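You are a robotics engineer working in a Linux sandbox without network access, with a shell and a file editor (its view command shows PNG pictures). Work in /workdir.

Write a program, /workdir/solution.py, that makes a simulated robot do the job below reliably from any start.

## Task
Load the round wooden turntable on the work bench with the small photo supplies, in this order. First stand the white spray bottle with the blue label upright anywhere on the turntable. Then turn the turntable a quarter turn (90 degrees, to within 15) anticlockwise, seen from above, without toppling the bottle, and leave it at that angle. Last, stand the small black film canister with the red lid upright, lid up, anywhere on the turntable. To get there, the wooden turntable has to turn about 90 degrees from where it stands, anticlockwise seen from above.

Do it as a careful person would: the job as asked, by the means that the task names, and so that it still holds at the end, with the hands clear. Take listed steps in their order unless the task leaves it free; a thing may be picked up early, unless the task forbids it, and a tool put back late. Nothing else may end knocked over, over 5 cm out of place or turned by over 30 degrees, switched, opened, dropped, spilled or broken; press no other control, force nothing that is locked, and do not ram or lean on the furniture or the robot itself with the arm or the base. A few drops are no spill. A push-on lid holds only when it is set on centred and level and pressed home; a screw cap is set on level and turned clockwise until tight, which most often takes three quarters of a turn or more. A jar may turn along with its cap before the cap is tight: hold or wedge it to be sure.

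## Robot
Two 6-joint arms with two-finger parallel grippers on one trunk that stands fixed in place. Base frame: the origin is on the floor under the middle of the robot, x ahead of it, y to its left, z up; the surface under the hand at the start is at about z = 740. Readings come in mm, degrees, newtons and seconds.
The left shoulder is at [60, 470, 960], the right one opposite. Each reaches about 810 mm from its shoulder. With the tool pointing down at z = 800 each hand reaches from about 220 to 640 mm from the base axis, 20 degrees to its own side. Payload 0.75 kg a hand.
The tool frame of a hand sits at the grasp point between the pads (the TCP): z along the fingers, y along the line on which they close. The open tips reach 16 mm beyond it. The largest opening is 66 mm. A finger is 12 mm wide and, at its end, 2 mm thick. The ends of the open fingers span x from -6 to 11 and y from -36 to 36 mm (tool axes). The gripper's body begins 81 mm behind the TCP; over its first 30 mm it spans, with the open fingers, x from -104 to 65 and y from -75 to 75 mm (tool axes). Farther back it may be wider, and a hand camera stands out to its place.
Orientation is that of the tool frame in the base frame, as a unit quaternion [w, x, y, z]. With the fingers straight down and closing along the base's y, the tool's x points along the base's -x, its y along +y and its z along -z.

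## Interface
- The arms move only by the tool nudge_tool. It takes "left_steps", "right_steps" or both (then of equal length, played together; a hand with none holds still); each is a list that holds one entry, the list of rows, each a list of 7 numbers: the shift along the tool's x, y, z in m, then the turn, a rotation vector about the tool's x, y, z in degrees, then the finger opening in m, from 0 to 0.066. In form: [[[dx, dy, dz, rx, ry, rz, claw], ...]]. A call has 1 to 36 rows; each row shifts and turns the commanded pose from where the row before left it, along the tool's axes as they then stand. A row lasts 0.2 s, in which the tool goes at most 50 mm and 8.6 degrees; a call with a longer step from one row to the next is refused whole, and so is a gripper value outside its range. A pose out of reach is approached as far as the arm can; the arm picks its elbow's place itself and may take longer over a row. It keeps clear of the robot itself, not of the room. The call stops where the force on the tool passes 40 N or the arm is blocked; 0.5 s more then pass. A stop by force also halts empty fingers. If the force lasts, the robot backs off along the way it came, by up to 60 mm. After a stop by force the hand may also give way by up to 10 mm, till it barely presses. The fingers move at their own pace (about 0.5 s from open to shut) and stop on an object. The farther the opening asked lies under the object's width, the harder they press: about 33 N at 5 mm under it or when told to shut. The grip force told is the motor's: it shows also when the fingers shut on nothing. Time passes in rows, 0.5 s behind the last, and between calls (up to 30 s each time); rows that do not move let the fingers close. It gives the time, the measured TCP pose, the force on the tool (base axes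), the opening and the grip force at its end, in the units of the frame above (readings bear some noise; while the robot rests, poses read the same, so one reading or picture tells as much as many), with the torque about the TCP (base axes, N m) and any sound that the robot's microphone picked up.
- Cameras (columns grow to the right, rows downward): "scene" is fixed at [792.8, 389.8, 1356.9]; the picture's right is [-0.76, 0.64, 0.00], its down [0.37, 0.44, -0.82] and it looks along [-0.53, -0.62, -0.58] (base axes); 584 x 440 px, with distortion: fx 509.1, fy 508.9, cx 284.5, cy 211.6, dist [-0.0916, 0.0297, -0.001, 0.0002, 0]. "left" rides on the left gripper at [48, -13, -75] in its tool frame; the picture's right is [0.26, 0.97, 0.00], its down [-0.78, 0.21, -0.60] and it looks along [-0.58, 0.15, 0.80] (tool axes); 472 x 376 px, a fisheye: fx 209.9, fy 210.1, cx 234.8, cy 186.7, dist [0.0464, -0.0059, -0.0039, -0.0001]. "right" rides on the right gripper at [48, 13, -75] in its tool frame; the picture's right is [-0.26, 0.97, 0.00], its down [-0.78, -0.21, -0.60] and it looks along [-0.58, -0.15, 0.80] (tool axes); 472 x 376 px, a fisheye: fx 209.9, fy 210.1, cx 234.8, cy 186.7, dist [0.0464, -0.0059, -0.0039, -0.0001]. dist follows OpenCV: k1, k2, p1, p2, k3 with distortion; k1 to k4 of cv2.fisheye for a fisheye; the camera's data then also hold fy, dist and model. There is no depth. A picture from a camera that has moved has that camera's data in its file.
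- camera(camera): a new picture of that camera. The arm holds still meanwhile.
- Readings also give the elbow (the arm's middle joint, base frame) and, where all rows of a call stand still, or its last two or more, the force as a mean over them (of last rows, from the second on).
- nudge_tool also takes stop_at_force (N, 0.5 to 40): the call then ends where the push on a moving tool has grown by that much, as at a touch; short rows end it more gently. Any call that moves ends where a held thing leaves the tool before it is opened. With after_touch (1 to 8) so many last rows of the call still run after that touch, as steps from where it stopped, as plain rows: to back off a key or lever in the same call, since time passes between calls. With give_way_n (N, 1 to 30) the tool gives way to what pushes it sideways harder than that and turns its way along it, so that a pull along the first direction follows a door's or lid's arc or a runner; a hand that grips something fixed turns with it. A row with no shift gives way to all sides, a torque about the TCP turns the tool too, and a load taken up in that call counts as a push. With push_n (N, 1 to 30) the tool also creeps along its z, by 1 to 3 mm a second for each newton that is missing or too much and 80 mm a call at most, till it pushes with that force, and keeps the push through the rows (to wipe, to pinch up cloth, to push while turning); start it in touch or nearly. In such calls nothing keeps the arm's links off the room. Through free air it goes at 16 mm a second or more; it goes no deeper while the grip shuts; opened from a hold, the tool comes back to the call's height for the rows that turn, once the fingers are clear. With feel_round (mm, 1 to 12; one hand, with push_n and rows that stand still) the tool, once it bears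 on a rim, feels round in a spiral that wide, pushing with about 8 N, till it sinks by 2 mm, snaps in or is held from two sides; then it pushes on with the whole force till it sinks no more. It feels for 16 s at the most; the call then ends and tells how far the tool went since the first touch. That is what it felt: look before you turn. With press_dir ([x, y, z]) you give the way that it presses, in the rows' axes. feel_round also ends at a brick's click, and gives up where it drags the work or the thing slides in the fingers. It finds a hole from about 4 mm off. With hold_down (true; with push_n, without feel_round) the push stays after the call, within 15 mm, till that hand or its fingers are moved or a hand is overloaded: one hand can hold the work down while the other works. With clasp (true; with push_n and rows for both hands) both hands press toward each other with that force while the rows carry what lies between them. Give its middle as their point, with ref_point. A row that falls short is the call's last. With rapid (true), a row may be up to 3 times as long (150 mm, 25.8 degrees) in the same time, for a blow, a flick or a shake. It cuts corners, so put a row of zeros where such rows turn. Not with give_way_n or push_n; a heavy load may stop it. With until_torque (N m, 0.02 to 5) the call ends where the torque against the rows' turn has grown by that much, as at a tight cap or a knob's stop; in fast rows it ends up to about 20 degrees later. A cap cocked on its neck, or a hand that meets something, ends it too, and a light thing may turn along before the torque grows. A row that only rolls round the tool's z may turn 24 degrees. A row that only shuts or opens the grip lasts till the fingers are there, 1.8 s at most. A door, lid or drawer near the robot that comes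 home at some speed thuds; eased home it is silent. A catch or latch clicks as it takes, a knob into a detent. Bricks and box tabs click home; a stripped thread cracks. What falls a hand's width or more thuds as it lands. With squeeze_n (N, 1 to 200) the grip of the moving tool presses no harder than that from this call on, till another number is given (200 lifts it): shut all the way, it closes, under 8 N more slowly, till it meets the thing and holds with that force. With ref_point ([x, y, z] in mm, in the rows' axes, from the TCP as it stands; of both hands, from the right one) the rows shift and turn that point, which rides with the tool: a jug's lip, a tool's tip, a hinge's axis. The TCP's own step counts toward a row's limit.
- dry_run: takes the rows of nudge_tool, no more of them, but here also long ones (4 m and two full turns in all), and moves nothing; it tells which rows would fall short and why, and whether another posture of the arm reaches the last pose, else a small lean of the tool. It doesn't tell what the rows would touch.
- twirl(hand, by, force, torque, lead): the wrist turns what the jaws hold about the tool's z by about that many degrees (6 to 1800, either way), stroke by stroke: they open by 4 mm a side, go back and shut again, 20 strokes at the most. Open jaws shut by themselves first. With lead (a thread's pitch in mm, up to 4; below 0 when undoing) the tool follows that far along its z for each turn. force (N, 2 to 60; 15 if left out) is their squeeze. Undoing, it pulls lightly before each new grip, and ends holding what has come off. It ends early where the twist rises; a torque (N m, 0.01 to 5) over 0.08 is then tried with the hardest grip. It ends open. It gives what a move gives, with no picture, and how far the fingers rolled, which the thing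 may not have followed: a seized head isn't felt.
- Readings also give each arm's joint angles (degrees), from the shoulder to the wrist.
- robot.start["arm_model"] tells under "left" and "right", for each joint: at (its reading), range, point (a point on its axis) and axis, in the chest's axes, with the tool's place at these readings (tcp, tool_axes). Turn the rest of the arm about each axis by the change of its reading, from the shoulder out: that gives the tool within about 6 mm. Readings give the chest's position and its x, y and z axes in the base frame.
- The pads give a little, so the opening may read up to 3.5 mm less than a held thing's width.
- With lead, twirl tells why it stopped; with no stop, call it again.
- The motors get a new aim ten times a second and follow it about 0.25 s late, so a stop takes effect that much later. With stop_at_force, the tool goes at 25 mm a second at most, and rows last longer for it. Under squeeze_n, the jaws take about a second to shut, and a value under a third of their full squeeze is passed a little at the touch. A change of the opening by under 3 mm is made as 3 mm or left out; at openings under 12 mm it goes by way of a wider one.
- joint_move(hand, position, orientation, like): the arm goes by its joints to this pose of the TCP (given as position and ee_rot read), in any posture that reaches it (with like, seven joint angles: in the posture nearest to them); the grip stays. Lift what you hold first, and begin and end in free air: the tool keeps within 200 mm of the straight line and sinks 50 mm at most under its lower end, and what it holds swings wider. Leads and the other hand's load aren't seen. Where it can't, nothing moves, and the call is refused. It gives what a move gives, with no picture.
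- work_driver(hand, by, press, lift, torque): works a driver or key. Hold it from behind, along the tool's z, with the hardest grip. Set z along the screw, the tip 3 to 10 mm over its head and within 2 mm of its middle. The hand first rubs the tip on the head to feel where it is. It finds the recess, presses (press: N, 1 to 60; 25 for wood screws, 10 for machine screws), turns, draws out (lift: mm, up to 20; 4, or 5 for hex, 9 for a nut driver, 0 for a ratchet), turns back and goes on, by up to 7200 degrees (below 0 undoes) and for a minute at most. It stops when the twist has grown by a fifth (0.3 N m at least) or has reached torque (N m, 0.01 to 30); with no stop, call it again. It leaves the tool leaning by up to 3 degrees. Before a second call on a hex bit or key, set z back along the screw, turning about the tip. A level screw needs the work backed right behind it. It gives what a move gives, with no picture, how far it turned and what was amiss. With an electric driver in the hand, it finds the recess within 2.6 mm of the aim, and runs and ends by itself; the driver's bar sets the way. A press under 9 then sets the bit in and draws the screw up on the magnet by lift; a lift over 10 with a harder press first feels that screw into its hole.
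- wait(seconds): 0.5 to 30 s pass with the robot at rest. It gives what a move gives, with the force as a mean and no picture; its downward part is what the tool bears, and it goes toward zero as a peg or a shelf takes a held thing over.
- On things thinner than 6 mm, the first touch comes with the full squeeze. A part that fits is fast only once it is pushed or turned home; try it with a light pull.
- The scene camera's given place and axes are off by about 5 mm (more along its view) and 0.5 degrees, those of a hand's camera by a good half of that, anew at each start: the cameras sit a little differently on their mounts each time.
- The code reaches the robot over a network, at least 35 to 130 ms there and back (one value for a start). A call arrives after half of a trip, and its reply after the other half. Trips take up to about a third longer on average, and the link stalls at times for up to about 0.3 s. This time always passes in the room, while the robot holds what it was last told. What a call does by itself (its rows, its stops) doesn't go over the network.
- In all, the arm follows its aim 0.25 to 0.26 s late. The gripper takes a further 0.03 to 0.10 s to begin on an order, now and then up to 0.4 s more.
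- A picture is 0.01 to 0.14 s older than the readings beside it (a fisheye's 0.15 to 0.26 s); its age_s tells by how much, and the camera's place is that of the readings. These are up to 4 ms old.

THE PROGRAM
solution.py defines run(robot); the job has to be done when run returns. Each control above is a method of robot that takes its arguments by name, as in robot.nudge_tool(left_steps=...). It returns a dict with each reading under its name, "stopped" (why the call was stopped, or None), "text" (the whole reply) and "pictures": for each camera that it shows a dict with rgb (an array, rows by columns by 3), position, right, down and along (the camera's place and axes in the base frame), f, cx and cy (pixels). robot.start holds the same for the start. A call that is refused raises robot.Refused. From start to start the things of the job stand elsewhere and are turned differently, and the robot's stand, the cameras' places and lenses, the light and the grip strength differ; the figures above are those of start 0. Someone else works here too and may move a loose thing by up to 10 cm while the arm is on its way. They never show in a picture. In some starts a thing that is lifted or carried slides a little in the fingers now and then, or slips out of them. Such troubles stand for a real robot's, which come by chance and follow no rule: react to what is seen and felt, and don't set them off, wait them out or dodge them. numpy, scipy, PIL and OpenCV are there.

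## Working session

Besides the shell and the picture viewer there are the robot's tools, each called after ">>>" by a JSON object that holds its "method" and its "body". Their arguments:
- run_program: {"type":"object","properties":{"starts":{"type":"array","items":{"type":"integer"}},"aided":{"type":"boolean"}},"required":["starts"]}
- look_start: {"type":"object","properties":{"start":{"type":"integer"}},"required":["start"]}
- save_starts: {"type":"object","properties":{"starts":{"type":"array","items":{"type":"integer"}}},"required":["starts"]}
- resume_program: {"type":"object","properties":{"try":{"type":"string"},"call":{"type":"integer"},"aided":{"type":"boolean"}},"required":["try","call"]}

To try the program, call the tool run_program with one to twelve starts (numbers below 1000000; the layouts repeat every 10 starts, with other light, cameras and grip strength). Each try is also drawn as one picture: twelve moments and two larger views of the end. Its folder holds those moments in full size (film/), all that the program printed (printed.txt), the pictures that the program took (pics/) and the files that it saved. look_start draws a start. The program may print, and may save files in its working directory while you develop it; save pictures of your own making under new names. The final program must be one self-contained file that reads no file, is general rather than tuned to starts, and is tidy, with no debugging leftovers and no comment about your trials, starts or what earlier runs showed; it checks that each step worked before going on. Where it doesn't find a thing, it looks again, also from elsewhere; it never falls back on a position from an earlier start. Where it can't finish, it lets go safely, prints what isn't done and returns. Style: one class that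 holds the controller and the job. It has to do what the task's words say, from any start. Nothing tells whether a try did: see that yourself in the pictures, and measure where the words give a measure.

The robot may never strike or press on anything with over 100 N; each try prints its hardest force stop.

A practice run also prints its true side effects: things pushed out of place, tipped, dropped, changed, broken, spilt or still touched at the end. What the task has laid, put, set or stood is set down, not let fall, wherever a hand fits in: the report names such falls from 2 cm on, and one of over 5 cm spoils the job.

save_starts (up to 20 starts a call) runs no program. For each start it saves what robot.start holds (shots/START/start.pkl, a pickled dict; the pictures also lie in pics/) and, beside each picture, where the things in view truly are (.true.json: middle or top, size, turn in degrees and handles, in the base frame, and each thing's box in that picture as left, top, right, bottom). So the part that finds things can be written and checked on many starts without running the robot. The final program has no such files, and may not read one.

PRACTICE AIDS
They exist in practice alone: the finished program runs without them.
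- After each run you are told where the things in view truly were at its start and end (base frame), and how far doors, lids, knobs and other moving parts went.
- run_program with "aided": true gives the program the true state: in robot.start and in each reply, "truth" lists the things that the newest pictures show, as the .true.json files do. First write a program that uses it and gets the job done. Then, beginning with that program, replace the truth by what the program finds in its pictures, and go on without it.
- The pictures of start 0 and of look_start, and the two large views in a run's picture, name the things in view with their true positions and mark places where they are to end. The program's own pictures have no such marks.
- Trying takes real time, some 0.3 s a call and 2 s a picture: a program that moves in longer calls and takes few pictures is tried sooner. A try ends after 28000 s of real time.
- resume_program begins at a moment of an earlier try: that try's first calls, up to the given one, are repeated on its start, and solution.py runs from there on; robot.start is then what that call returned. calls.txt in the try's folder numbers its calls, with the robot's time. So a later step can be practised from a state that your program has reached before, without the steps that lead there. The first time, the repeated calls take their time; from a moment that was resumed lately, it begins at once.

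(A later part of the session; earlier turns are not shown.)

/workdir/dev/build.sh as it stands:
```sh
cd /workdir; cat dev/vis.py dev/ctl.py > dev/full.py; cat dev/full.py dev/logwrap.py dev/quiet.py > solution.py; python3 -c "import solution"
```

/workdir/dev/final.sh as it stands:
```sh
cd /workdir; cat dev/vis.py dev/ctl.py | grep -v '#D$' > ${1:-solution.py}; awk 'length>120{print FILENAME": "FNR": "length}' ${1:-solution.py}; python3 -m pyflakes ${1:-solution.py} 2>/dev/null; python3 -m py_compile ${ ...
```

>>> {"method": "run_program", "body": {"starts": [1000,1001,1002,1003,1004,1005,1006,1007,1008,1009], "aided": false}}

```text
start 1000: the program ran to its end; ended at 157 s after 93 calls; force stops 0; side effects: none; picture: runs/019_start1000/film.png
truly, at the start (base frame, mm): lens cleaner spray middle [661.0, -131.0, 801.0], turned -32.0 degrees; turntable platter top [477.0, -265.0, 773.0], turned -135.0 degrees; wooden turntable middle [477.0, -265.0, 763.0], turned to -0.0 degrees (shut 0.0, open 360.0); film canister middle [261.0, -489.0, 765.0], turned -135.0 degrees; film canister lid middle [261.0, -489.0, 791.0], turned -135.0 degrees; wide-angle lens front cap middle [318.0, -646.0, 841.0], turned -115.0 degrees; wide-angle lens focus ring middle [318.0, -646.0, 804.0], turned to 0.0 degrees (shut 0.0, open 120.0); wide-angle lens middle [318.0, -646.0, 792.0], turned -115.0 degrees; clear uv filter middle [488.0, -566.0, 743.0], turned -125.0 degrees; lens cleaner pump head middle [661.0, -131.0, 875.0], slid to -0.0 (shut 0.0, open 5.0); rear lens cap middle [318.0, -646.0, 747.0], turned -115.0 degrees; grey filter case lid middle [643.0, -558.0, 756.0], turned to -0.0 degrees (shut 0.0, open 125.0); left cupboard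 door middle [610.0, -766.0, 990.0], turned to 0.0 degrees (shut 0.0, open 125.0); reportage lens front cap middle [334.0, -758.0, 829.0], turned -127.0 degrees; grey filter case middle [643.0, -558.0, 747.0], turned -141.0 degrees
truly, at the end (base frame, mm): lens cleaner spray middle [501.0, -289.0, 834.0], turned 72.0 degrees; turntable platter top [477.0, -265.0, 773.0], turned -44.0 degrees; wooden turntable middle [477.0, -265.0, 763.0], turned to 90.5 degrees (shut 0.0, open 360.0); film canister middle [447.0, -370.0, 798.0], turned 155.0 degrees; film canister lid middle [447.0, -370.0, 824.0], turned 155.0 degrees; lens cleaner pump head middle [501.0, -289.0, 908.0], slid to -0.0 (shut 0.0, open 5.0); wide-angle lens front cap middle [318.0, -646.0, 841.0], turned -115.0 degrees; wide-angle lens focus ring middle [318.0, -646.0, 804.0], turned to 0.0 degrees (shut 0.0, open 120.0); wide-angle lens middle [318.0, -646.0, 792.0], turned -115.0 degrees; clear uv filter middle [488.0, -566.0, 743.0], turned -125.0 degrees; rear lens cap middle [318.0, -646.0, 747.0], turned -115.0 degrees; reportage lens front cap middle [334.0, -758.0, 829.0], turned -127.0 degrees; reportage lens focus ring middle [334.0, -758.0, 799.0], turned to 0.0 degrees (shut 0.0, open 120.0); ultra-wide lens front cap middle [219.0, -742.0, 799.0], turned -160.0 degrees; reportage lens middle [334.0, -758.0, 786.0], turned -127.0 degrees; ultra-wide lens focus ring middle [219.0, -742.0, 787.0], turned to 0.0 degrees (shut 0.0, open 120.0)
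truly, parts that move: wooden turntable turns from 0 (shut) to 360 (open) degrees: -0 at the start, -0 to 90.5 on the way, 90.5 at the end; wide-angle lens focus ring turns from 0 (shut) to 120 (open) degrees: 0 at the start, 0 to 0 on the way, 0 at the end; lens cleaner pump head slides from 0 (shut) to 5 (open) mm: -0 at the start, -0 to -0 on the way, -0 at the end; grey filter case lid turns from 0 (shut) to 125 (open) degrees: -0 at the start, -0 to -0 on the way, -0 at the end; left cupboard door turns from 0 (shut) to 125 (open) degrees: 0 at the start, 0 to 0 on the way, 0 at the end; reportage lens focus ring turns from 0 (shut) to 120 (open) degrees: 0 at the start, 0 to 0 on the way, 0 at the end; ultra-wide lens focus ring turns from 0 (shut) to 120 (open) degrees: 0 at the start, 0 to 0 on the way, 0 at the end; ultra-wide lens aperture ring turns from 0 (shut) to 51 (open) degrees: 0 at the start, 0 to 0 on the way, 0 at the end
Done.

start 1001: the program ran to its end; ended at 187 s after 119 calls; force stops 0; side effects: none; picture: runs/019_start1001/film.png
truly, at the start (base frame, mm): lens cleaner spray middle [655.0, -112.0, 801.0], turned 24.0 degrees; turntable platter top [477.0, -194.0, 773.0], turned -135.0 degrees; wooden turntable middle [477.0, -195.0, 763.0], turned to -0.0 degrees (shut 0.0, open 360.0); film canister middle [327.0, -352.0, 765.0], turned -135.0 degrees; wide-angle lens front cap middle [318.0, -576.0, 841.0], turned -115.0 degrees; film canister lid middle [327.0, -352.0, 791.0], turned -135.0 degrees; wide-angle lens focus ring middle [318.0, -576.0, 804.0], turned to 0.0 degrees (shut 0.0, open 120.0); wide-angle lens middle [318.0, -576.0, 792.0], turned -115.0 degrees; clear uv filter middle [488.0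, -495.0, 743.0], turned -125.0 degrees; rear lens cap middle [318.0, -576.0, 747.0], turned -115.0 degrees; reportage lens front cap middle [334.0, -687.0, 829.0], turned -127.0 degrees; left cupboard door middle [610.0, -695.0, 990.0], turned to 0.0 degrees (shut 0.0, open 125.0); reportage lens focus ring middle [334.0, -687.0, 799.0], turned to 0.0 degrees (shut 0.0, open 120.0); dark nd filter middle [580.0, -573.0, 743.0], turned -155.0 degrees; reportage lens middle [334.0, -687.0, 786.0], turned -127.0 degrees; grey filter case lid middle [643.0, -487.0, 756.0], turned to -0.0 degrees (shut 0.0, open 125.0)
truly, at the end (base frame, mm): lens cleaner spray middle [481.0, -224.0, 834.0], turned 86.0 degrees; turntable platter top [477.0, -194.0, 773.0], turned -47.0 degrees; wooden turntable middle [477.0, -194.0, 763.0], turned to 87.9 degrees (shut 0.0, open 360.0); film canister middle [355.0, -175.0, 798.0], turned -158.0 degrees; lens cleaner pump head middle [481.0, -224.0, 908.0], slid to -0.0 (shut 0.0, open 5.0); wide-angle lens front cap middle [318.0, -576.0, 841.0], turned -115.0 degrees; wide-angle lens focus ring middle [318.0, -576.0, 804.0], turned to 0.0 degrees (shut 0.0, open 120.0); wide-angle lens middle [318.0, -576.0, 792.0], turned -115.0 degrees; film canister lid middle [355.0, -175.0, 824.0], turned -158.0 degrees; rear lens cap middle [318.0, -576.0, 747.0], turned -115.0 degrees; clear uv filter middle [488.0, -495.0, 743.0], turned -125.0 degrees; reportage lens front cap middle [334.0, -687.0, 829.0], turned -127.0 degrees; reportage lens focus ring middle [334.0, -687.0, 799.0], turned to 0.0 degrees (shut 0.0, open 120.0); ultra-wide lens front cap middle [219.0, -672.0, 799.0], turned -160.0 degrees; reportage lens middle [334.0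, -687.0, 786.0], turned -127.0 degrees; ultra-wide lens focus ring middle [219.0, -672.0, 787.0], turned to 0.0 degrees (shut 0.0, open 120.0)
truly, parts that move: wooden turntable turns from 0 (shut) to 360 (open) degrees: -0 at the start, -1.5 to 89.8 on the way, 87.9 at the end; wide-angle lens focus ring turns from 0 (shut) to 120 (open) degrees: 0 at the start, 0 to 0 on the way, 0 at the end; left cupboard door turns from 0 (shut) to 125 (open) degrees: 0 at the start, 0 to 0 on the way, 0 at the end; reportage lens focus ring turns from 0 (shut) to 120 (open) degrees: 0 at the start, 0 to 0 on the way, 0 at the end; grey filter case lid turns from 0 (shut) to 125 (open) degrees: -0 at the start, -0 to -0 on the way, -0 at the end; lens cleaner pump head slides from 0 (shut) to 5 (open) mm: -0 at the start, -0 to -0 on the way, -0 at the end; ultra-wide lens focus ring turns from 0 (shut) to 120 (open) degrees: 0 at the start, 0 to 0 on the way, 0 at the end; wide-angle lens focus switch slides from 0 (shut) to 5 (open) mm: 0 at the start, 0 to 0 on the way, 0 at the end
Done.

start 1002: the program ran to its end; ended at 154 s after 115 calls; force stops 0; side effects: none; picture: runs/019_start1002/film.png
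truly, at the start (base frame, mm): lens cleaner spray middle [592.0, 420.0, 801.0], turned -170.0 degrees; turntable platter top [575.0, 150.0, 773.0], turned -90.0 degrees; wooden turntable middle [575.0, 150.0, 763.0], turned to -0.0 degrees (shut 0.0, open 360.0); film canister middle [580.0, -155.0, 765.0], turned -90.0 degrees; lens cleaner pump head middle [592.0, 420.0, 875.0], slid to -0.0 (shut 0.0, open 5.0); film canister lid middle [580.0, -155.0, 791.0], turned -90.0 degrees; dust brush middle [550.0, 600.0, 756.0], turned -90.0 degrees
truly, at the end (base frame, mm): lens cleaner spray middle [601.0, 151.0, 834.0], turned -113.0 degrees; turntable platter top [575.0, 150.0, 773.0], turned -1.0 degrees; wooden turntable middle [575.0, 150.0, 763.0], turned to 88.9 degrees (shut 0.0, open 360.0); film canister middle [534.0, 53.0, 798.0], turned -96.0 degrees; lens cleaner pump head middle [601.0, 151.0, 908.0], slid to -0.0 (shut 0.0, open 5.0); dust brush middle [550.0, 600.0, 756.0], turned -90.0 degrees; film canister lid middle [534.0, 53.0, 824.0], turned -96.0 degrees
truly, parts that move: wooden turntable turns from 0 (shut) to 360 (open) degrees: -0 at the start, -0.9 to 89.1 on the way, 88.9 at the end; lens cleaner pump head slides from 0 (shut) to 5 (open) mm: -0 at the start, -0 to -0 on the way, -0 at the end; grey filter case lid turns from 0 (shut) to 125 (open) degrees: -0 at the start, -0 to -0 on the way, -0 at the end; wide-angle lens focus ring turns from 0 (shut) to 120 (open) degrees: 0 at the start, 0 to 0 on the way, 0 at the end; ultra-wide lens focus ring turns from 0 (shut) to 120 (open) degrees: 0 at the start, 0 to 0 on the way, 0 at the end; ultra-wide lens aperture ring turns from 0 (shut) to 51 (open) degrees: 0 at the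 start, 0 to 0 on the way, 0 at the end; reportage lens focus ring turns from 0 (shut) to 120 (open) degrees: 0 at the start, 0 to 0 on the way, 0 at the end; wide-angle lens focus switch slides from 0 (shut) to 5 (open) mm: 0 at the start, 0 to 0 on the way, 0 at the end
Done.

start 1003: the program ran to its end; ended at 163 s after 101 calls; force stops 0; side effects: none; picture: runs/019_start1003/film.png
truly, at the start (base frame, mm): lens cleaner spray middle [346.0, 307.0, 801.0], turned 81.0 degrees; turntable platter top [548.0, -18.0, 773.0], turned -45.0 degrees; wooden turntable middle [548.0, -18.0, 763.0], turned to -0.0 degrees (shut 0.0, open 360.0); film canister middle [684.0, -147.0, 765.0], turned -45.0 degrees; lens cleaner pump head middle [346.0, 307.0, 875.0], slid to -0.0 (shut 0.0, open 5.0); film canister lid middle [684.0, -147.0, 791.0], turned -45.0 degrees; dust brush middle [212.0, 283.0, 756.0], turned -45.0 degrees
truly, at the end (base frame, mm): lens cleaner spray middle [556.0, -50.0, 834.0], turned 114.0 degrees; turntable platter top [548.0, -18.0, 773.0], turned 48.0 degrees; wooden turntable middle [548.0, -18.0, 763.0], turned to 93.3 degrees (shut 0.0, open 360.0); film canister middle [556.0, -117.0, 798.0], turned 23.0 degrees; drying dish middle [375.0, 474.0, 761.0], turned -45.0 degrees; dust brush middle [212.0, 283.0, 756.0], turned -45.0 degrees; silica gel jar lid middle [502.0, 615.0, 840.0], turned -30.0 degrees; lens cloth middle [542.0, 327.0, 743.0], its own corners [[417.0, 314.0, 744.0], [555.0, 202.0, 743.0], [668.0, 340.0, 745.0], [529.0, 454.0, 743.0]], 100% lying open; silica gel jar middle [502.0, 615.0, 792.0], turned -30.0 degrees; film canister lid middle [556.0, -117.0, 824.0], turned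 23.0 degrees; lens cleaner pump head middle [556.0, -50.0, 908.0], slid to -0.0 (shut 0.0, open 5.0)
truly, parts that move: wooden turntable turns from 0 (shut) to 360 (open) degrees: -0 at the start, -2.1 to 93.4 on the way, 93.3 at the end; lens cleaner pump head slides from 0 (shut) to 5 (open) mm: -0 at the start, -0 to -0 on the way, -0 at the end; grey filter case lid turns from 0 (shut) to 125 (open) degrees: -0 at the start, -0 to -0 on the way, -0 at the end; wide-angle lens focus ring turns from 0 (shut) to 120 (open) degrees: 0 at the start, 0 to 0 on the way, 0 at the end; wide-angle lens focus switch slides from 0 (shut) to 5 (open) mm: 0 at the start, 0 to 0 on the way, 0 at the end
Done.

start 1004: the program ran to its end; ended at 142 s after 99 calls; force stops 0; side effects: none; picture: runs/019_start1004/film.png
truly, at the start (base frame, mm): lens cleaner spray middle [628.0, 420.0, 801.0], turned 126.0 degrees; turntable platter top [525.0, 50.0, 773.0], turned -90.0 degrees; wooden turntable middle [525.0, 50.0, 763.0], turned to -0.0 degrees (shut 0.0, open 360.0); film canister middle [590.0, -200.0, 765.0], turned -90.0 degrees; film canister lid middle [590.0, -200.0, 791.0], turned -90.0 degrees
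truly, at the end (base frame, mm): lens cleaner spray middle [548.0, 42.0, 834.0], turned 153.0 degrees; turntable platter top [525.0, 50.0, 773.0], turned -4.0 degrees; wooden turntable middle [525.0, 50.0, 763.0], turned to 86.1 degrees (shut 0.0, open 360.0); film canister middle [460.0, -8.0, 798.0], turned -66.0 degrees; dust brush middle [500.0, 500.0, 756.0], turned -90.0 degrees; wide-angle lens front cap middle [682.0, -332.0, 841.0], turned -70.0 degrees; wide-angle lens focus ring middle [682.0, -332.0, 804.0], turned to 0.0 degrees (shut 0.0, open 120.0); ultra-wide lens front cap middle [680.0, -470.0, 799.0], turned -115.0 degrees; wide-angle lens middle [682.0, -332.0, 792.0], turned -70.0 degrees; ultra-wide lens focus ring middle [680.0, -470.0, 787.0], turned to 0.0 degrees (shut 0.0, open 120.0); lens cleaner pump head middle [548.0, 42.0, 908.0], slid to -0.0 (shut 0.0, open 5.0); ultra-wide lens middle [680.0, -470.0, 771.0], turned -115.0 degrees; ultra-wide lens aperture ring middle [680.0, -470.0, 760.0], turned to 0.0 degrees (shut 0.0, open 51.0)
truly, parts that move: wooden turntable turns from 0 (shut) to 360 (open) degrees: -0 at the start, -1.2 to 86.6 on the way, 86.1 at the end; wide-angle lens focus ring turns from 0 (shut) to 120 (open) degrees: 0 at the start, 0 to 0 on the way, 0 at the end; ultra-wide lens aperture ring turns from 0 (shut) to 51 (open) degrees: 0 at the start, 0 to 0 on the way, 0 at the end; lens cleaner pump head slides from 0 (shut) to 5 (open) mm: -0 at the start, -0 to -0 on the way, -0 at the end; grey filter case lid turns from 0 (shut) to 125 (open) degrees: -0 at the start, -0 to -0 on the way, -0 at the end; reportage lens focus ring turns from 0 (shut) to 120 (open) degrees: 0 at the start, 0 to 0 on the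 way, 0 at the end; ultra-wide lens focus ring turns from 0 (shut) to 120 (open) degrees: 0 at the start, 0 to 0 on the way, 0 at the end; wide-angle lens focus switch slides from 0 (shut) to 5 (open) mm: 0 at the start, 0 to 0 on the way, 0 at the end
Done.

start 1005: the program ran to its end; ended at 161 s after 112 calls; force stops 0; side effects: none; picture: runs/019_start1005/film.png
truly, at the start (base frame, mm): lens cleaner spray middle [479.0, 327.0, 801.0], turned -69.0 degrees; turntable platter top [525.0, 100.0, 773.0], turned -90.0 degrees; wooden turntable middle [525.0, 100.0, 763.0], turned to -0.0 degrees (shut 0.0, open 360.0); film canister middle [502.0, -150.0, 765.0], turned -90.0 degrees; lens cleaner pump head middle [479.0, 327.0, 875.0], slid to -0.0 (shut 0.0, open 5.0); film canister lid middle [502.0, -150.0, 791.0], turned -90.0 degrees; wide-angle lens front cap middle [682.0, -282.0, 841.0], turned -70.0 degrees; wide-angle lens focus ring middle [682.0, -282.0, 804.0], turned to 0.0 degrees (shut 0.0, open 120.0); dust brush middle [500.0, 550.0, 756.0], turned -90.0 degrees
truly, at the end (base frame, mm): lens cleaner spray middle [549.0, 101.0, 834.0], turned -26.0 degrees; turntable platter top [525.0, 100.0, 773.0], turned -2.0 degrees; wooden turntable middle [525.0, 100.0, 763.0], turned to 88.5 degrees (shut 0.0, open 360.0); film canister middle [455.0, 44.0, 798.0], turned -66.0 degrees; dust brush middle [500.0, 550.0, 756.0], turned -90.0 degrees; lens cleaner pump head middle [549.0, 101.0, 908.0], slid to -0.0 (shut 0.0, open 5.0); wide-angle lens front cap middle [682.0, -282.0, 841.0], turned -70.0 degrees; ultra-wide lens front cap middle [680.0, -420.0, 799.0], turned -115.0 degrees; ultra-wide lens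 focus ring middle [680.0, -420.0, 787.0], turned to 0.0 degrees (shut 0.0, open 120.0); film canister lid middle [455.0, 44.0, 824.0], turned -66.0 degrees; wide-angle lens focus ring middle [682.0, -282.0, 804.0], turned to 0.0 degrees (shut 0.0, open 120.0); ultra-wide lens middle [680.0, -420.0, 771.0], turned -115.0 degrees; wide-angle lens middle [682.0, -282.0, 792.0], turned -70.0 degrees; ultra-wide lens aperture ring middle [680.0, -420.0, 760.0], turned to 0.0 degrees (shut 0.0, open 51.0); rear lens cap middle [680.0, -420.0, 747.0], turned -115.0 degrees
truly, parts that move: wooden turntable turns from 0 (shut) to 360 (open) degrees: -0 at the start, -0 to 89.1 on the way, 88.5 at the end; lens cleaner pump head slides from 0 (shut) to 5 (open) mm: -0 at the start, -0 to -0 on the way, -0 at the end; wide-angle lens focus ring turns from 0 (shut) to 120 (open) degrees: 0 at the start, 0 to 0 on the way, 0 at the end; grey filter case lid turns from 0 (shut) to 125 (open) degrees: -0 at the start, -0 to -0 on the way, -0 at the end; reportage lens focus ring turns from 0 (shut) to 120 (open) degrees: 0 at the start, 0 to 0 on the way, 0 at the end; ultra-wide lens focus ring turns from 0 (shut) to 120 (open) degrees: 0 at the start, 0 to 0 on the way, 0 at the end; ultra-wide lens aperture ring turns from 0 (shut) to 51 (open) degrees: 0 at the start, 0 to 0 on the way, 0 at the end; wide-angle lens focus switch slides from 0 (shut) to 5 (open) mm: 0 at the start, 0 to 0 on the way, 0 at the end
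Done.

start 1006: the program ran to its end; ended at 124 s after 95 calls; force stops 0; side effects: none; picture: runs/019_start1006/film.png
truly, at the start (base frame, mm): lens cleaner spray middle [613.0, -49.0, 801.0], turned -53.0 degrees; turntable platter top [477.0, -265.0, 773.0], turned -135.0 degrees; wooden turntable middle [477.0, -265.0, 763.0], turned to -0.0 degrees (shut 0.0, open 360.0); film canister middle [363.0, -505.0, 765.0], turned -135.0 degrees; film canister lid middle [363.0, -505.0, 791.0], turned -135.0 degrees; wide-angle lens front cap middle [318.0, -646.0, 841.0], turned -115.0 degrees; wide-angle lens focus ring middle [318.0, -646.0, 804.0], turned to 0.0 degrees (shut 0.0, open 120.0); wide-angle lens middle [318.0, -646.0, 792.0], turned -115.0 degrees; clear uv filter middle [488.0, -566.0, 743.0], turned -125.0 degrees; rear lens cap middle [318.0, -646.0, 747.0], turned -115.0 degrees; left cupboard door middle [610.0, -766.0, 990.0], turned to 0.0 degrees (shut 0.0, open 125.0); grey filter case lid middle [643.0, -558.0, 756.0], turned to -0.0 degrees (shut 0.0, open 125.0)
truly, at the end (base frame, mm): lens cleaner spray middle [491.0, -293.0, 834.0], turned -1.0 degrees; turntable platter top [477.0, -265.0, 773.0], turned -49.0 degrees; wooden turntable middle [477.0, -265.0, 763.0], turned to 86.2 degrees (shut 0.0, open 360.0); film canister middle [384.0, -302.0, 798.0], turned -101.0 degrees; lens cleaner pump head middle [491.0, -293.0, 908.0], slid to -0.0 (shut 0.0, open 5.0); film canister lid middle [384.0, -302.0, 824.0], turned -101.0 degrees; wide-angle lens front cap middle [318.0, -646.0, 841.0], turned -115.0 degrees; wide-angle lens focus switch middle [328.0, -611.0, 778.0], slid to 0.0 (shut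 0.0, open 5.0); wide-angle lens focus ring middle [318.0, -646.0, 804.0], turned to 0.0 degrees (shut 0.0, open 120.0); wide-angle lens middle [318.0, -646.0, 792.0], turned -115.0 degrees; clear uv filter middle [488.0, -566.0, 743.0], turned -125.0 degrees; rear lens cap middle [318.0, -646.0, 747.0], turned -115.0 degrees; reportage lens front cap middle [334.0, -758.0, 829.0], turned -127.0 degrees; reportage lens focus ring middle [334.0, -758.0, 799.0], turned to 0.0 degrees (shut 0.0, open 120.0); ultra-wide lens front cap middle [219.0, -742.0, 799.0], turned -160.0 degrees; reportage lens middle [334.0, -758.0, 786.0], turned -127.0 degrees
truly, parts that move: wooden turntable turns from 0 (shut) to 360 (open) degrees: -0 at the start, -0.6 to 87 on the way, 86.2 at the end; wide-angle lens focus ring turns from 0 (shut) to 120 (open) degrees: 0 at the start, 0 to 0 on the way, 0 at the end; left cupboard door turns from 0 (shut) to 125 (open) degrees: 0 at the start, 0 to 0 on the way, 0 at the end; grey filter case lid turns from 0 (shut) to 125 (open) degrees: -0 at the start, -0 to -0 on the way, -0 at the end; lens cleaner pump head slides from 0 (shut) to 5 (open) mm: -0 at the start, -0 to -0 on the way, -0 at the end; reportage lens focus ring turns from 0 (shut) to 120 (open) degrees: 0 at the start, 0 to 0 on the way, 0 at the end; ultra-wide lens focus ring turns from 0 (shut) to 120 (open) degrees: 0 at the start, 0 to 0 on the way, 0 at the end; wide-angle lens focus switch slides from 0 (shut) to 5 (open) mm: 0 at the start, 0 to 0 on the way, 0 at the end
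Done.

start 1007: the program ran to its end; ended at 154 s after 116 calls; force stops 0; side effects: none; picture: runs/019_start1007/film.png
truly, at the start (base frame, mm): lens cleaner spray middle [414.0, 458.0, 801.0], turned -73.0 degrees; turntable platter top [525.0, 100.0, 773.0], turned -90.0 degrees; wooden turntable middle [525.0, 100.0, 763.0], turned to -0.0 degrees (shut 0.0, open 360.0); film canister middle [530.0, -97.0, 765.0], turned -90.0 degrees; lens cleaner pump head middle [414.0, 458.0, 875.0], slid to -0.0 (shut 0.0, open 5.0); film canister lid middle [530.0, -97.0, 791.0], turned -90.0 degrees; dust brush middle [500.0, 550.0, 756.0], turned -90.0 degrees; wide-angle lens front cap middle [682.0, -282.0, 841.0], turned -70.0 degrees; wide-angle lens focus ring middle [682.0, -282.0, 804.0], turned to 0.0 degrees (shut 0.0, open 120.0); wide-angle lens middle [682.0, -282.0, 792.0], turned -70.0 degrees
truly, at the end (base frame, mm): lens cleaner spray middle [548.0, 104.0, 834.0], turned 6.0 degrees; turntable platter top [525.0, 100.0, 773.0], turned 0.0 degrees; wooden turntable middle [525.0, 100.0, 763.0], turned to 89.7 degrees (shut 0.0, open 360.0); film canister middle [461.0, 28.0, 798.0], turned -128.0 degrees; dust brush middle [500.0, 550.0, 756.0], turned -90.0 degrees; lens cleaner pump head middle [548.0, 104.0, 908.0], slid to -0.0 (shut 0.0, open 5.0); wide-angle lens front cap middle [682.0, -282.0, 841.0], turned -70.0 degrees; ultra-wide lens front cap middle [680.0, -420.0, 799.0], turned -115.0 degrees; ultra-wide lens focus ring middle [680.0, -420.0, 787.0], turned to 0.0 degrees (shut 0.0, open 120.0); wide-angle lens focus ring middle [682.0, -282.0, 804.0], turned to 0.0 degrees (shut 0.0, open 120.0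); ultra-wide lens middle [680.0, -420.0, 771.0], turned -115.0 degrees; wide-angle lens middle [682.0, -282.0, 792.0], turned -70.0 degrees; ultra-wide lens aperture ring middle [680.0, -420.0, 760.0], turned to 0.0 degrees (shut 0.0, open 51.0); film canister lid middle [461.0, 28.0, 824.0], turned -128.0 degrees; rear lens cap middle [680.0, -420.0, 747.0], turned -115.0 degrees
truly, parts that move: wooden turntable turns from 0 (shut) to 360 (open) degrees: -0 at the start, -1 to 89.8 on the way, 89.7 at the end; lens cleaner pump head slides from 0 (shut) to 5 (open) mm: -0 at the start, -0 to -0 on the way, -0 at the end; wide-angle lens focus ring turns from 0 (shut) to 120 (open) degrees: 0 at the start, 0 to 0 on the way, 0 at the end; ultra-wide lens focus ring turns from 0 (shut) to 120 (open) degrees: 0 at the start, 0 to 0 on the way, 0 at the end; grey filter case lid turns from 0 (shut) to 125 (open) degrees: -0 at the start, -0 to -0 on the way, -0 at the end; reportage lens focus ring turns from 0 (shut) to 120 (open) degrees: 0 at the start, 0 to 0 on the way, 0 at the end; wide-angle lens focus switch slides from 0 (shut) to 5 (open) mm: 0 at the start, 0 to 0 on the way, 0 at the end; ultra-wide lens aperture ring turns from 0 (shut) to 51 (open) degrees: 0 at the start, 0 to 0 on the way, 0 at the end
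Done.

start 1008: the program ran to its end; ended at 129 s after 96 calls; force stops 0; side effects: none; picture: runs/019_start1008/film.png
truly, at the start (base frame, mm): lens cleaner spray middle [621.0, 424.0, 801.0], turned 78.0 degrees; turntable platter top [525.0, 50.0, 773.0], turned -90.0 degrees; wooden turntable middle [525.0, 50.0, 763.0], turned to -0.0 degrees (shut 0.0, open 360.0); film canister middle [633.0, -200.0, 765.0], turned -90.0 degrees; lens cleaner pump head middle [621.0, 424.0, 875.0], slid to -0.0 (shut 0.0, open 5.0); dust brush middle [500.0, 500.0, 756.0], turned -90.0 degrees; film canister lid middle [633.0, -200.0, 791.0], turned -90.0 degrees; lens cloth middle [765.0, 298.0, 743.0], its own corners [[667.0, 377.0, 744.0], [685.0, 200.0, 743.0], [863.0, 218.0, 745.0], [845.0, 396.0, 743.0]], 100% lying open
truly, at the end (base frame, mm): lens cleaner spray middle [550.0, 45.0, 834.0], turned 146.0 degrees; turntable platter top [525.0, 50.0, 773.0], turned -2.0 degrees; wooden turntable middle [525.0, 50.0, 763.0], turned to 88.3 degrees (shut 0.0, open 360.0); film canister middle [461.0, -24.0, 798.0], turned -63.0 degrees; dust brush middle [500.0, 500.0, 756.0], turned -90.0 degrees; wide-angle lens front cap middle [682.0, -332.0, 841.0], turned -70.0 degrees; wide-angle lens focus ring middle [682.0, -332.0, 804.0], turned to 0.0 degrees (shut 0.0, open 120.0); ultra-wide lens front cap middle [680.0, -470.0, 799.0], turned -115.0 degrees; wide-angle lens middle [682.0, -332.0, 792.0], turned -70.0 degrees; ultra-wide lens focus ring middle [680.0, -470.0, 787.0], turned to 0.0 degrees (shut 0.0, open 120.0); lens cleaner pump head middle [550.0, 45.0, 908.0], slid to -0.0 (shut 0.0, open 5.0); ultra-wide lens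 middle [680.0, -470.0, 771.0], turned -115.0 degrees; film canister lid middle [461.0, -24.0, 824.0], turned -63.0 degrees; ultra-wide lens aperture ring middle [680.0, -470.0, 760.0], turned to 0.0 degrees (shut 0.0, open 51.0)
truly, parts that move: wooden turntable turns from 0 (shut) to 360 (open) degrees: -0 at the start, -0 to 88.8 on the way, 88.3 at the end; lens cleaner pump head slides from 0 (shut) to 5 (open) mm: -0 at the start, -0 to -0 on the way, -0 at the end; wide-angle lens focus ring turns from 0 (shut) to 120 (open) degrees: 0 at the start, 0 to 0 on the way, 0 at the end; ultra-wide lens focus ring turns from 0 (shut) to 120 (open) degrees: 0 at the start, 0 to 0 on the way, 0 at the end; ultra-wide lens aperture ring turns from 0 (shut) to 51 (open) degrees: 0 at the start, 0 to 0 on the way, 0 at the end; grey filter case lid turns from 0 (shut) to 125 (open) degrees: -0 at the start, -0 to -0 on the way, -0 at the end; reportage lens focus ring turns from 0 (shut) to 120 (open) degrees: 0 at the start, 0 to 0 on the way, 0 at the end; wide-angle lens focus switch slides from 0 (shut) to 5 (open) mm: 0 at the start, 0 to 0 on the way, 0 at the end
Done.

start 1009: the program ran to its end; ended at 132 s after 93 calls; force stops 0; side effects: none; picture: runs/019_start1009/film.png
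truly, at the start (base frame, mm): lens cleaner spray middle [387.0, 157.0, 801.0], turned 33.0 degrees; turntable platter top [548.0, -18.0, 773.0], turned -45.0 degrees; wooden turntable middle [548.0, -18.0, 763.0], turned to -0.0 degrees (shut 0.0, open 360.0); film canister middle [703.0, -165.0, 765.0], turned -45.0 degrees; lens cleaner pump head middle [387.0, 157.0, 875.0], slid to -0.0 (shut 0.0, open 5.0); dust brush middle [212.0, 283.0, 756.0], turned -45.0 degrees; lens cloth middle [542.0, 327.0, 743.0], its own corners [[417.0, 314.0, 744.0], [555.0, 202.0, 743.0], [668.0, 340.0, 745.0], [529.0, 454.0, 743.0]], 100% lying open
truly, at the end (base frame, mm): lens cleaner spray middle [581.0, -25.0, 834.0], turned 137.0 degrees; turntable platter top [548.0, -18.0, 773.0], turned 40.0 degrees; wooden turntable middle [548.0, -18.0, 763.0], turned to 85.1 degrees (shut 0.0, open 360.0); film canister middle [481.0, -87.0, 798.0], turned -19.0 degrees; drying dish middle [375.0, 474.0, 761.0], turned -45.0 degrees; dust brush middle [212.0, 283.0, 756.0], turned -45.0 degrees; silica gel jar lid middle [502.0, 615.0, 840.0], turned -30.0 degrees; lens cloth middle [542.0, 327.0, 743.0], its own corners [[417.0, 314.0, 744.0], [555.0, 202.0, 743.0], [668.0, 340.0, 745.0], [529.0, 454.0, 743.0]], 100% lying open; silica gel jar middle [502.0, 615.0, 792.0], turned -30.0 degrees; film canister lid middle [481.0, -87.0, 824.0], turned -19.0 degrees
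truly, parts that move: wooden turntable turns from 0 (shut) to 360 (open) degrees: -0 at the start, -0.1 to 85.2 on the way, 85.1 at the end; lens cleaner pump head slides from 0 (shut) to 5 (open) mm: -0 at the start, -0 to -0 on the way, -0 at the end; grey filter case lid turns from 0 (shut) to 125 (open) degrees: -0 at the start, -0 to -0 on the way, -0 at the end; wide-angle lens focus ring turns from 0 (shut) to 120 (open) degrees: 0 at the start, 0 to 0 on the way, 0 at the end; wide-angle lens focus switch slides from 0 (shut) to 5 (open) mm: 0 at the start, 0 to 0 on the way, 0 at the end; ultra-wide lens focus ring turns from 0 (shut) to 120 (open) degrees: 0 at the start, 0 to 0 on the way, 0 at the end; reportage lens focus ring turns from 0 (shut) to 120 (open) degrees: 0 at the start, 0 to 0 on the way, 0 at the end
Done.
```

View /workdir/runs/019_start1003/film.png

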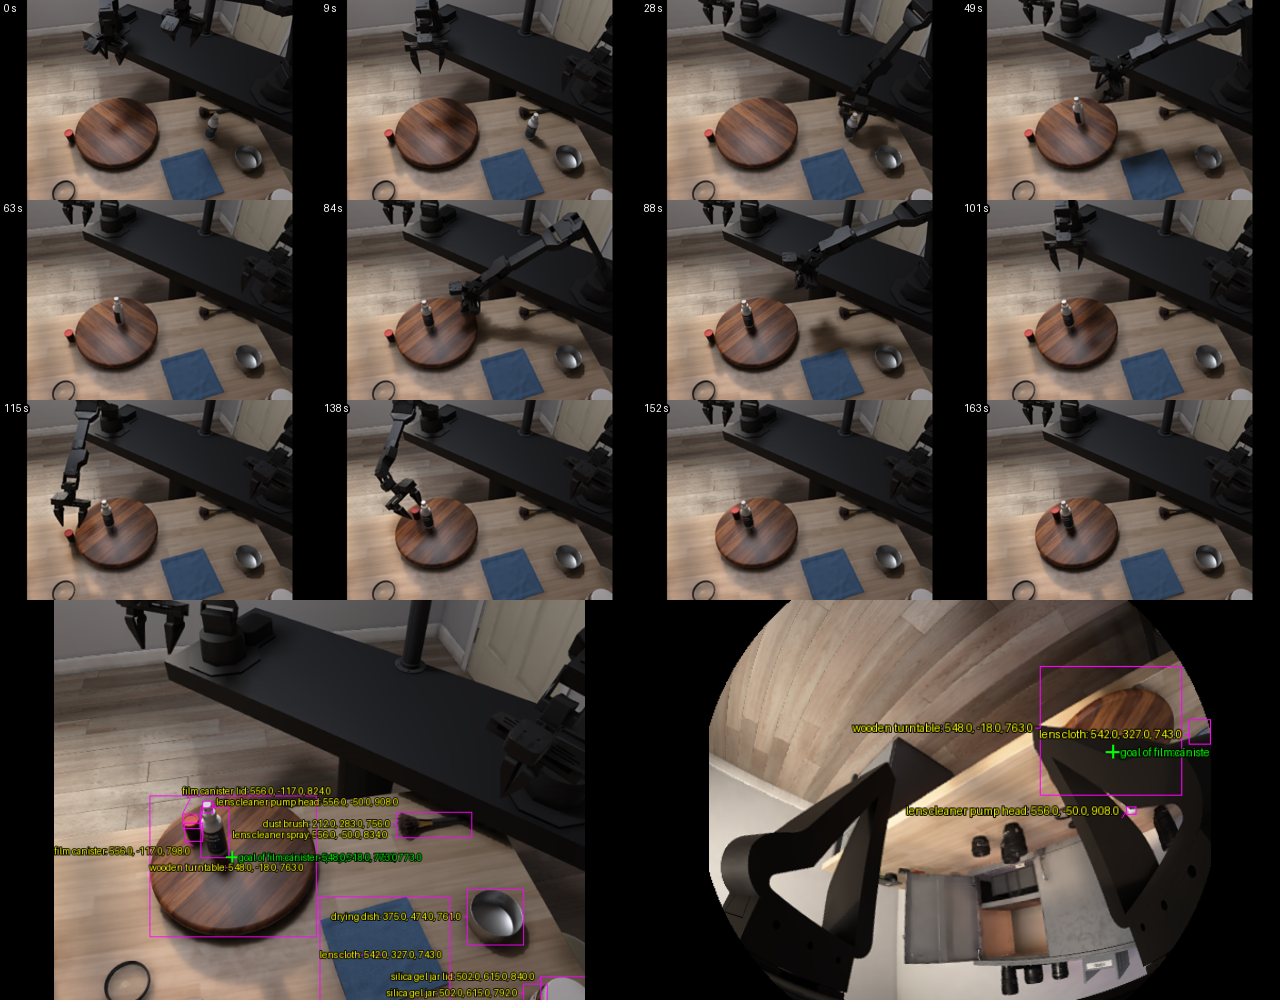

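View /workdir/runs/019_start1001/film.png

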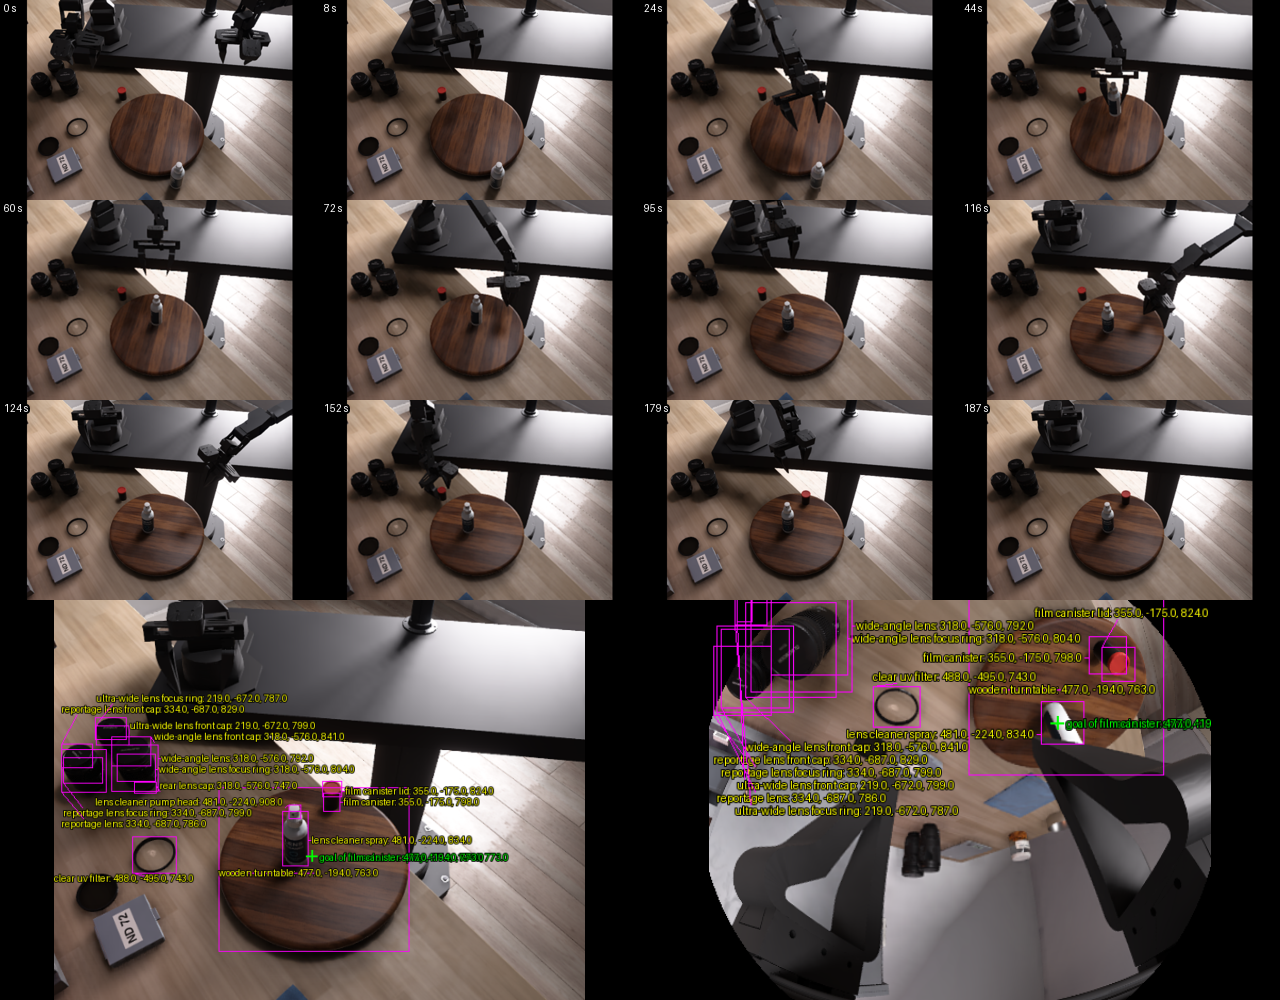

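```bash
cd /workdir; cp solution.py dev/final_v6.py; ls runs/019_start1001 runs/019_start1001/pics | head -60; sed -n 1,40p runs/019_start1001/calls.txt | cut -c1-200
```

```text
runs/019_start1001:
calls.txt
film
film.png
pics
printed.txt
solution.py

runs/019_start1001/pics:
000_left.json
000_left.png
000_right.json
000_right.png
000_scene.json
000_scene.png
001_scene.json
001_scene.png
005_right.json
005_right.png
006_scene.json
006_scene.png
007_left.json
007_left.png
008_scene.json
008_scene.png
010_right.json
010_right.png
011_scene.json
011_scene.png
015_right.json
015_right.png
017_right.json
017_right.png
020_right.json
020_right.png
023_right.json
023_right.png
026_right.json
026_right.png
028_right.json
028_right.png
031_right.json
031_right.png
048_right.json
048_right.png
049_scene.json
049_scene.png
053_right.json
053_right.png
070_scene.json
070_scene.png
075_right.json
075_right.png
094_scene.json
094_scene.png
095_scene.json
095_scene.png
096_scene.json
096_scene.png
104_right.json
1 0.1 s camera
2 4.5 s nudge_tool
3 7.4 s nudge_tool
4 7.5 s camera
5 7.9 s camera
6 8.9 s camera
7 12.4 s camera
8 15.1 s nudge_tool
9 15.2 s camera
10 18.6 s camera
11 23.0 s nudge_tool
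12 24.5 s nudge_tool
13 24.6 s camera
14 28.5 s nudge_tool
15 28.7 s camera
16 30.5 s nudge_tool
17 30.6 s camera
18 33.4 s nudge_tool
19 34.9 s nudge_tool
20 35.1 s camera
21 37.2 s nudge_tool
22 37.3 s camera
23 38.8 s nudge_tool
24 38.9 s camera
25 43.6 s nudge_tool
26 43.7 s camera
27 46.7 s nudge_tool
28 48.3 s nudge_tool
29 49.1 s nudge_tool
30 50.0 s nudge_tool
31 50.8 s nudge_tool
32 51.7 s nudge_tool
33 52.5 s nudge_tool
34 53.4 s nudge_tool
35 54.2 s nudge_tool
36 55.3 s nudge_tool
37 56.3 s nudge_tool
38 57.4 s nudge_tool
39 59.8 s nudge_tool
40 60.0 s camera
```

```bash
cd /workdir; sh dev/build.sh; cat dev/slide.py; cat dev/summ.py
```

```text
import sys,glob,pickle,numpy as np
for d in sorted(glob.glob(f'/workdir/runs/{sys.argv[1]}*/log.pkl')):
    log=pickle.load(open(d,'rb')); R=dict(log[0][1]); o=[]; last=None
    for n,(name,r,k) in enumerate(log):
        if name=='nudge_tool': R.update(r)
        if name=='camera' and k['camera']!='scene':
            h=k['camera']
            if R[h+'_grip_force']>10 and R[h+'_opening']>15:
                p=np.array(R[h+'_position'])
                ts=[t for t in r.get('truth',[]) if t['name'] in('lens cleaner spray','film canister') and np.linalg.norm(t['centre']-p)<90]
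                for t in ts: o.append(('' if last==t['name'] else f"| {t['name'][0]}#{n} ")+f"{p[2]-t['centre'][2]:.0f}/{t['tilt']}"); last=t['name']
            else: last=None
    print(d.split('/')[-2][4:],*o)
import sys,glob,re
for d in sorted(glob.glob(f'/workdir/runs/{sys.argv[1]}*/out.txt')):
    L=open(d).read().splitlines(); o=[]
    for l in L:
        w=l.split()
        if not w: continue
        if l.startswith('  #'):
            if 'STOP' in l: o.append(f'\n    !!{w[0]} '+l[l.index('STOP'):][:90]+'\n   ')
            if 'heard' in l: o.append(f'!!{w[0]} '+l[l.index('heard'):])
            if 'REFUSED' in l: o.append(l)
        elif w[0]=='inspect': o.append('i'+w[3]+('' if '1.]' in l.split('[')[2] else 'L'))
        elif w[0]=='sighting': o.append('s'+w[3])
        elif w[0]=='stands': o.append('S'+w[3])
        elif w[0]=='take': pass
        elif w[0]=='carry': o.append('c('+' '.join(w[1:]).replace('[ ','[').replace('.','',2)+')')
        elif w[0]=='in_hand': o.append('h'+w[1])
        elif w[0]=='platter_in': o+=['p'+w[1]]*(float(w[1])<0.55)
        elif w[0]=='angle': o.append(f'A{w[2]}({w[1]})')
        elif w[0]=='plan': o.append('\n   ['+' '.join(w[1:])+']')
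        elif w[0]=='stroke': o.append('stroke')
        elif w[0]=='platter': o.append('P'+w[1])
        else: o.append(l)
    print(d.split('/')[-2],' '.join(o))
```

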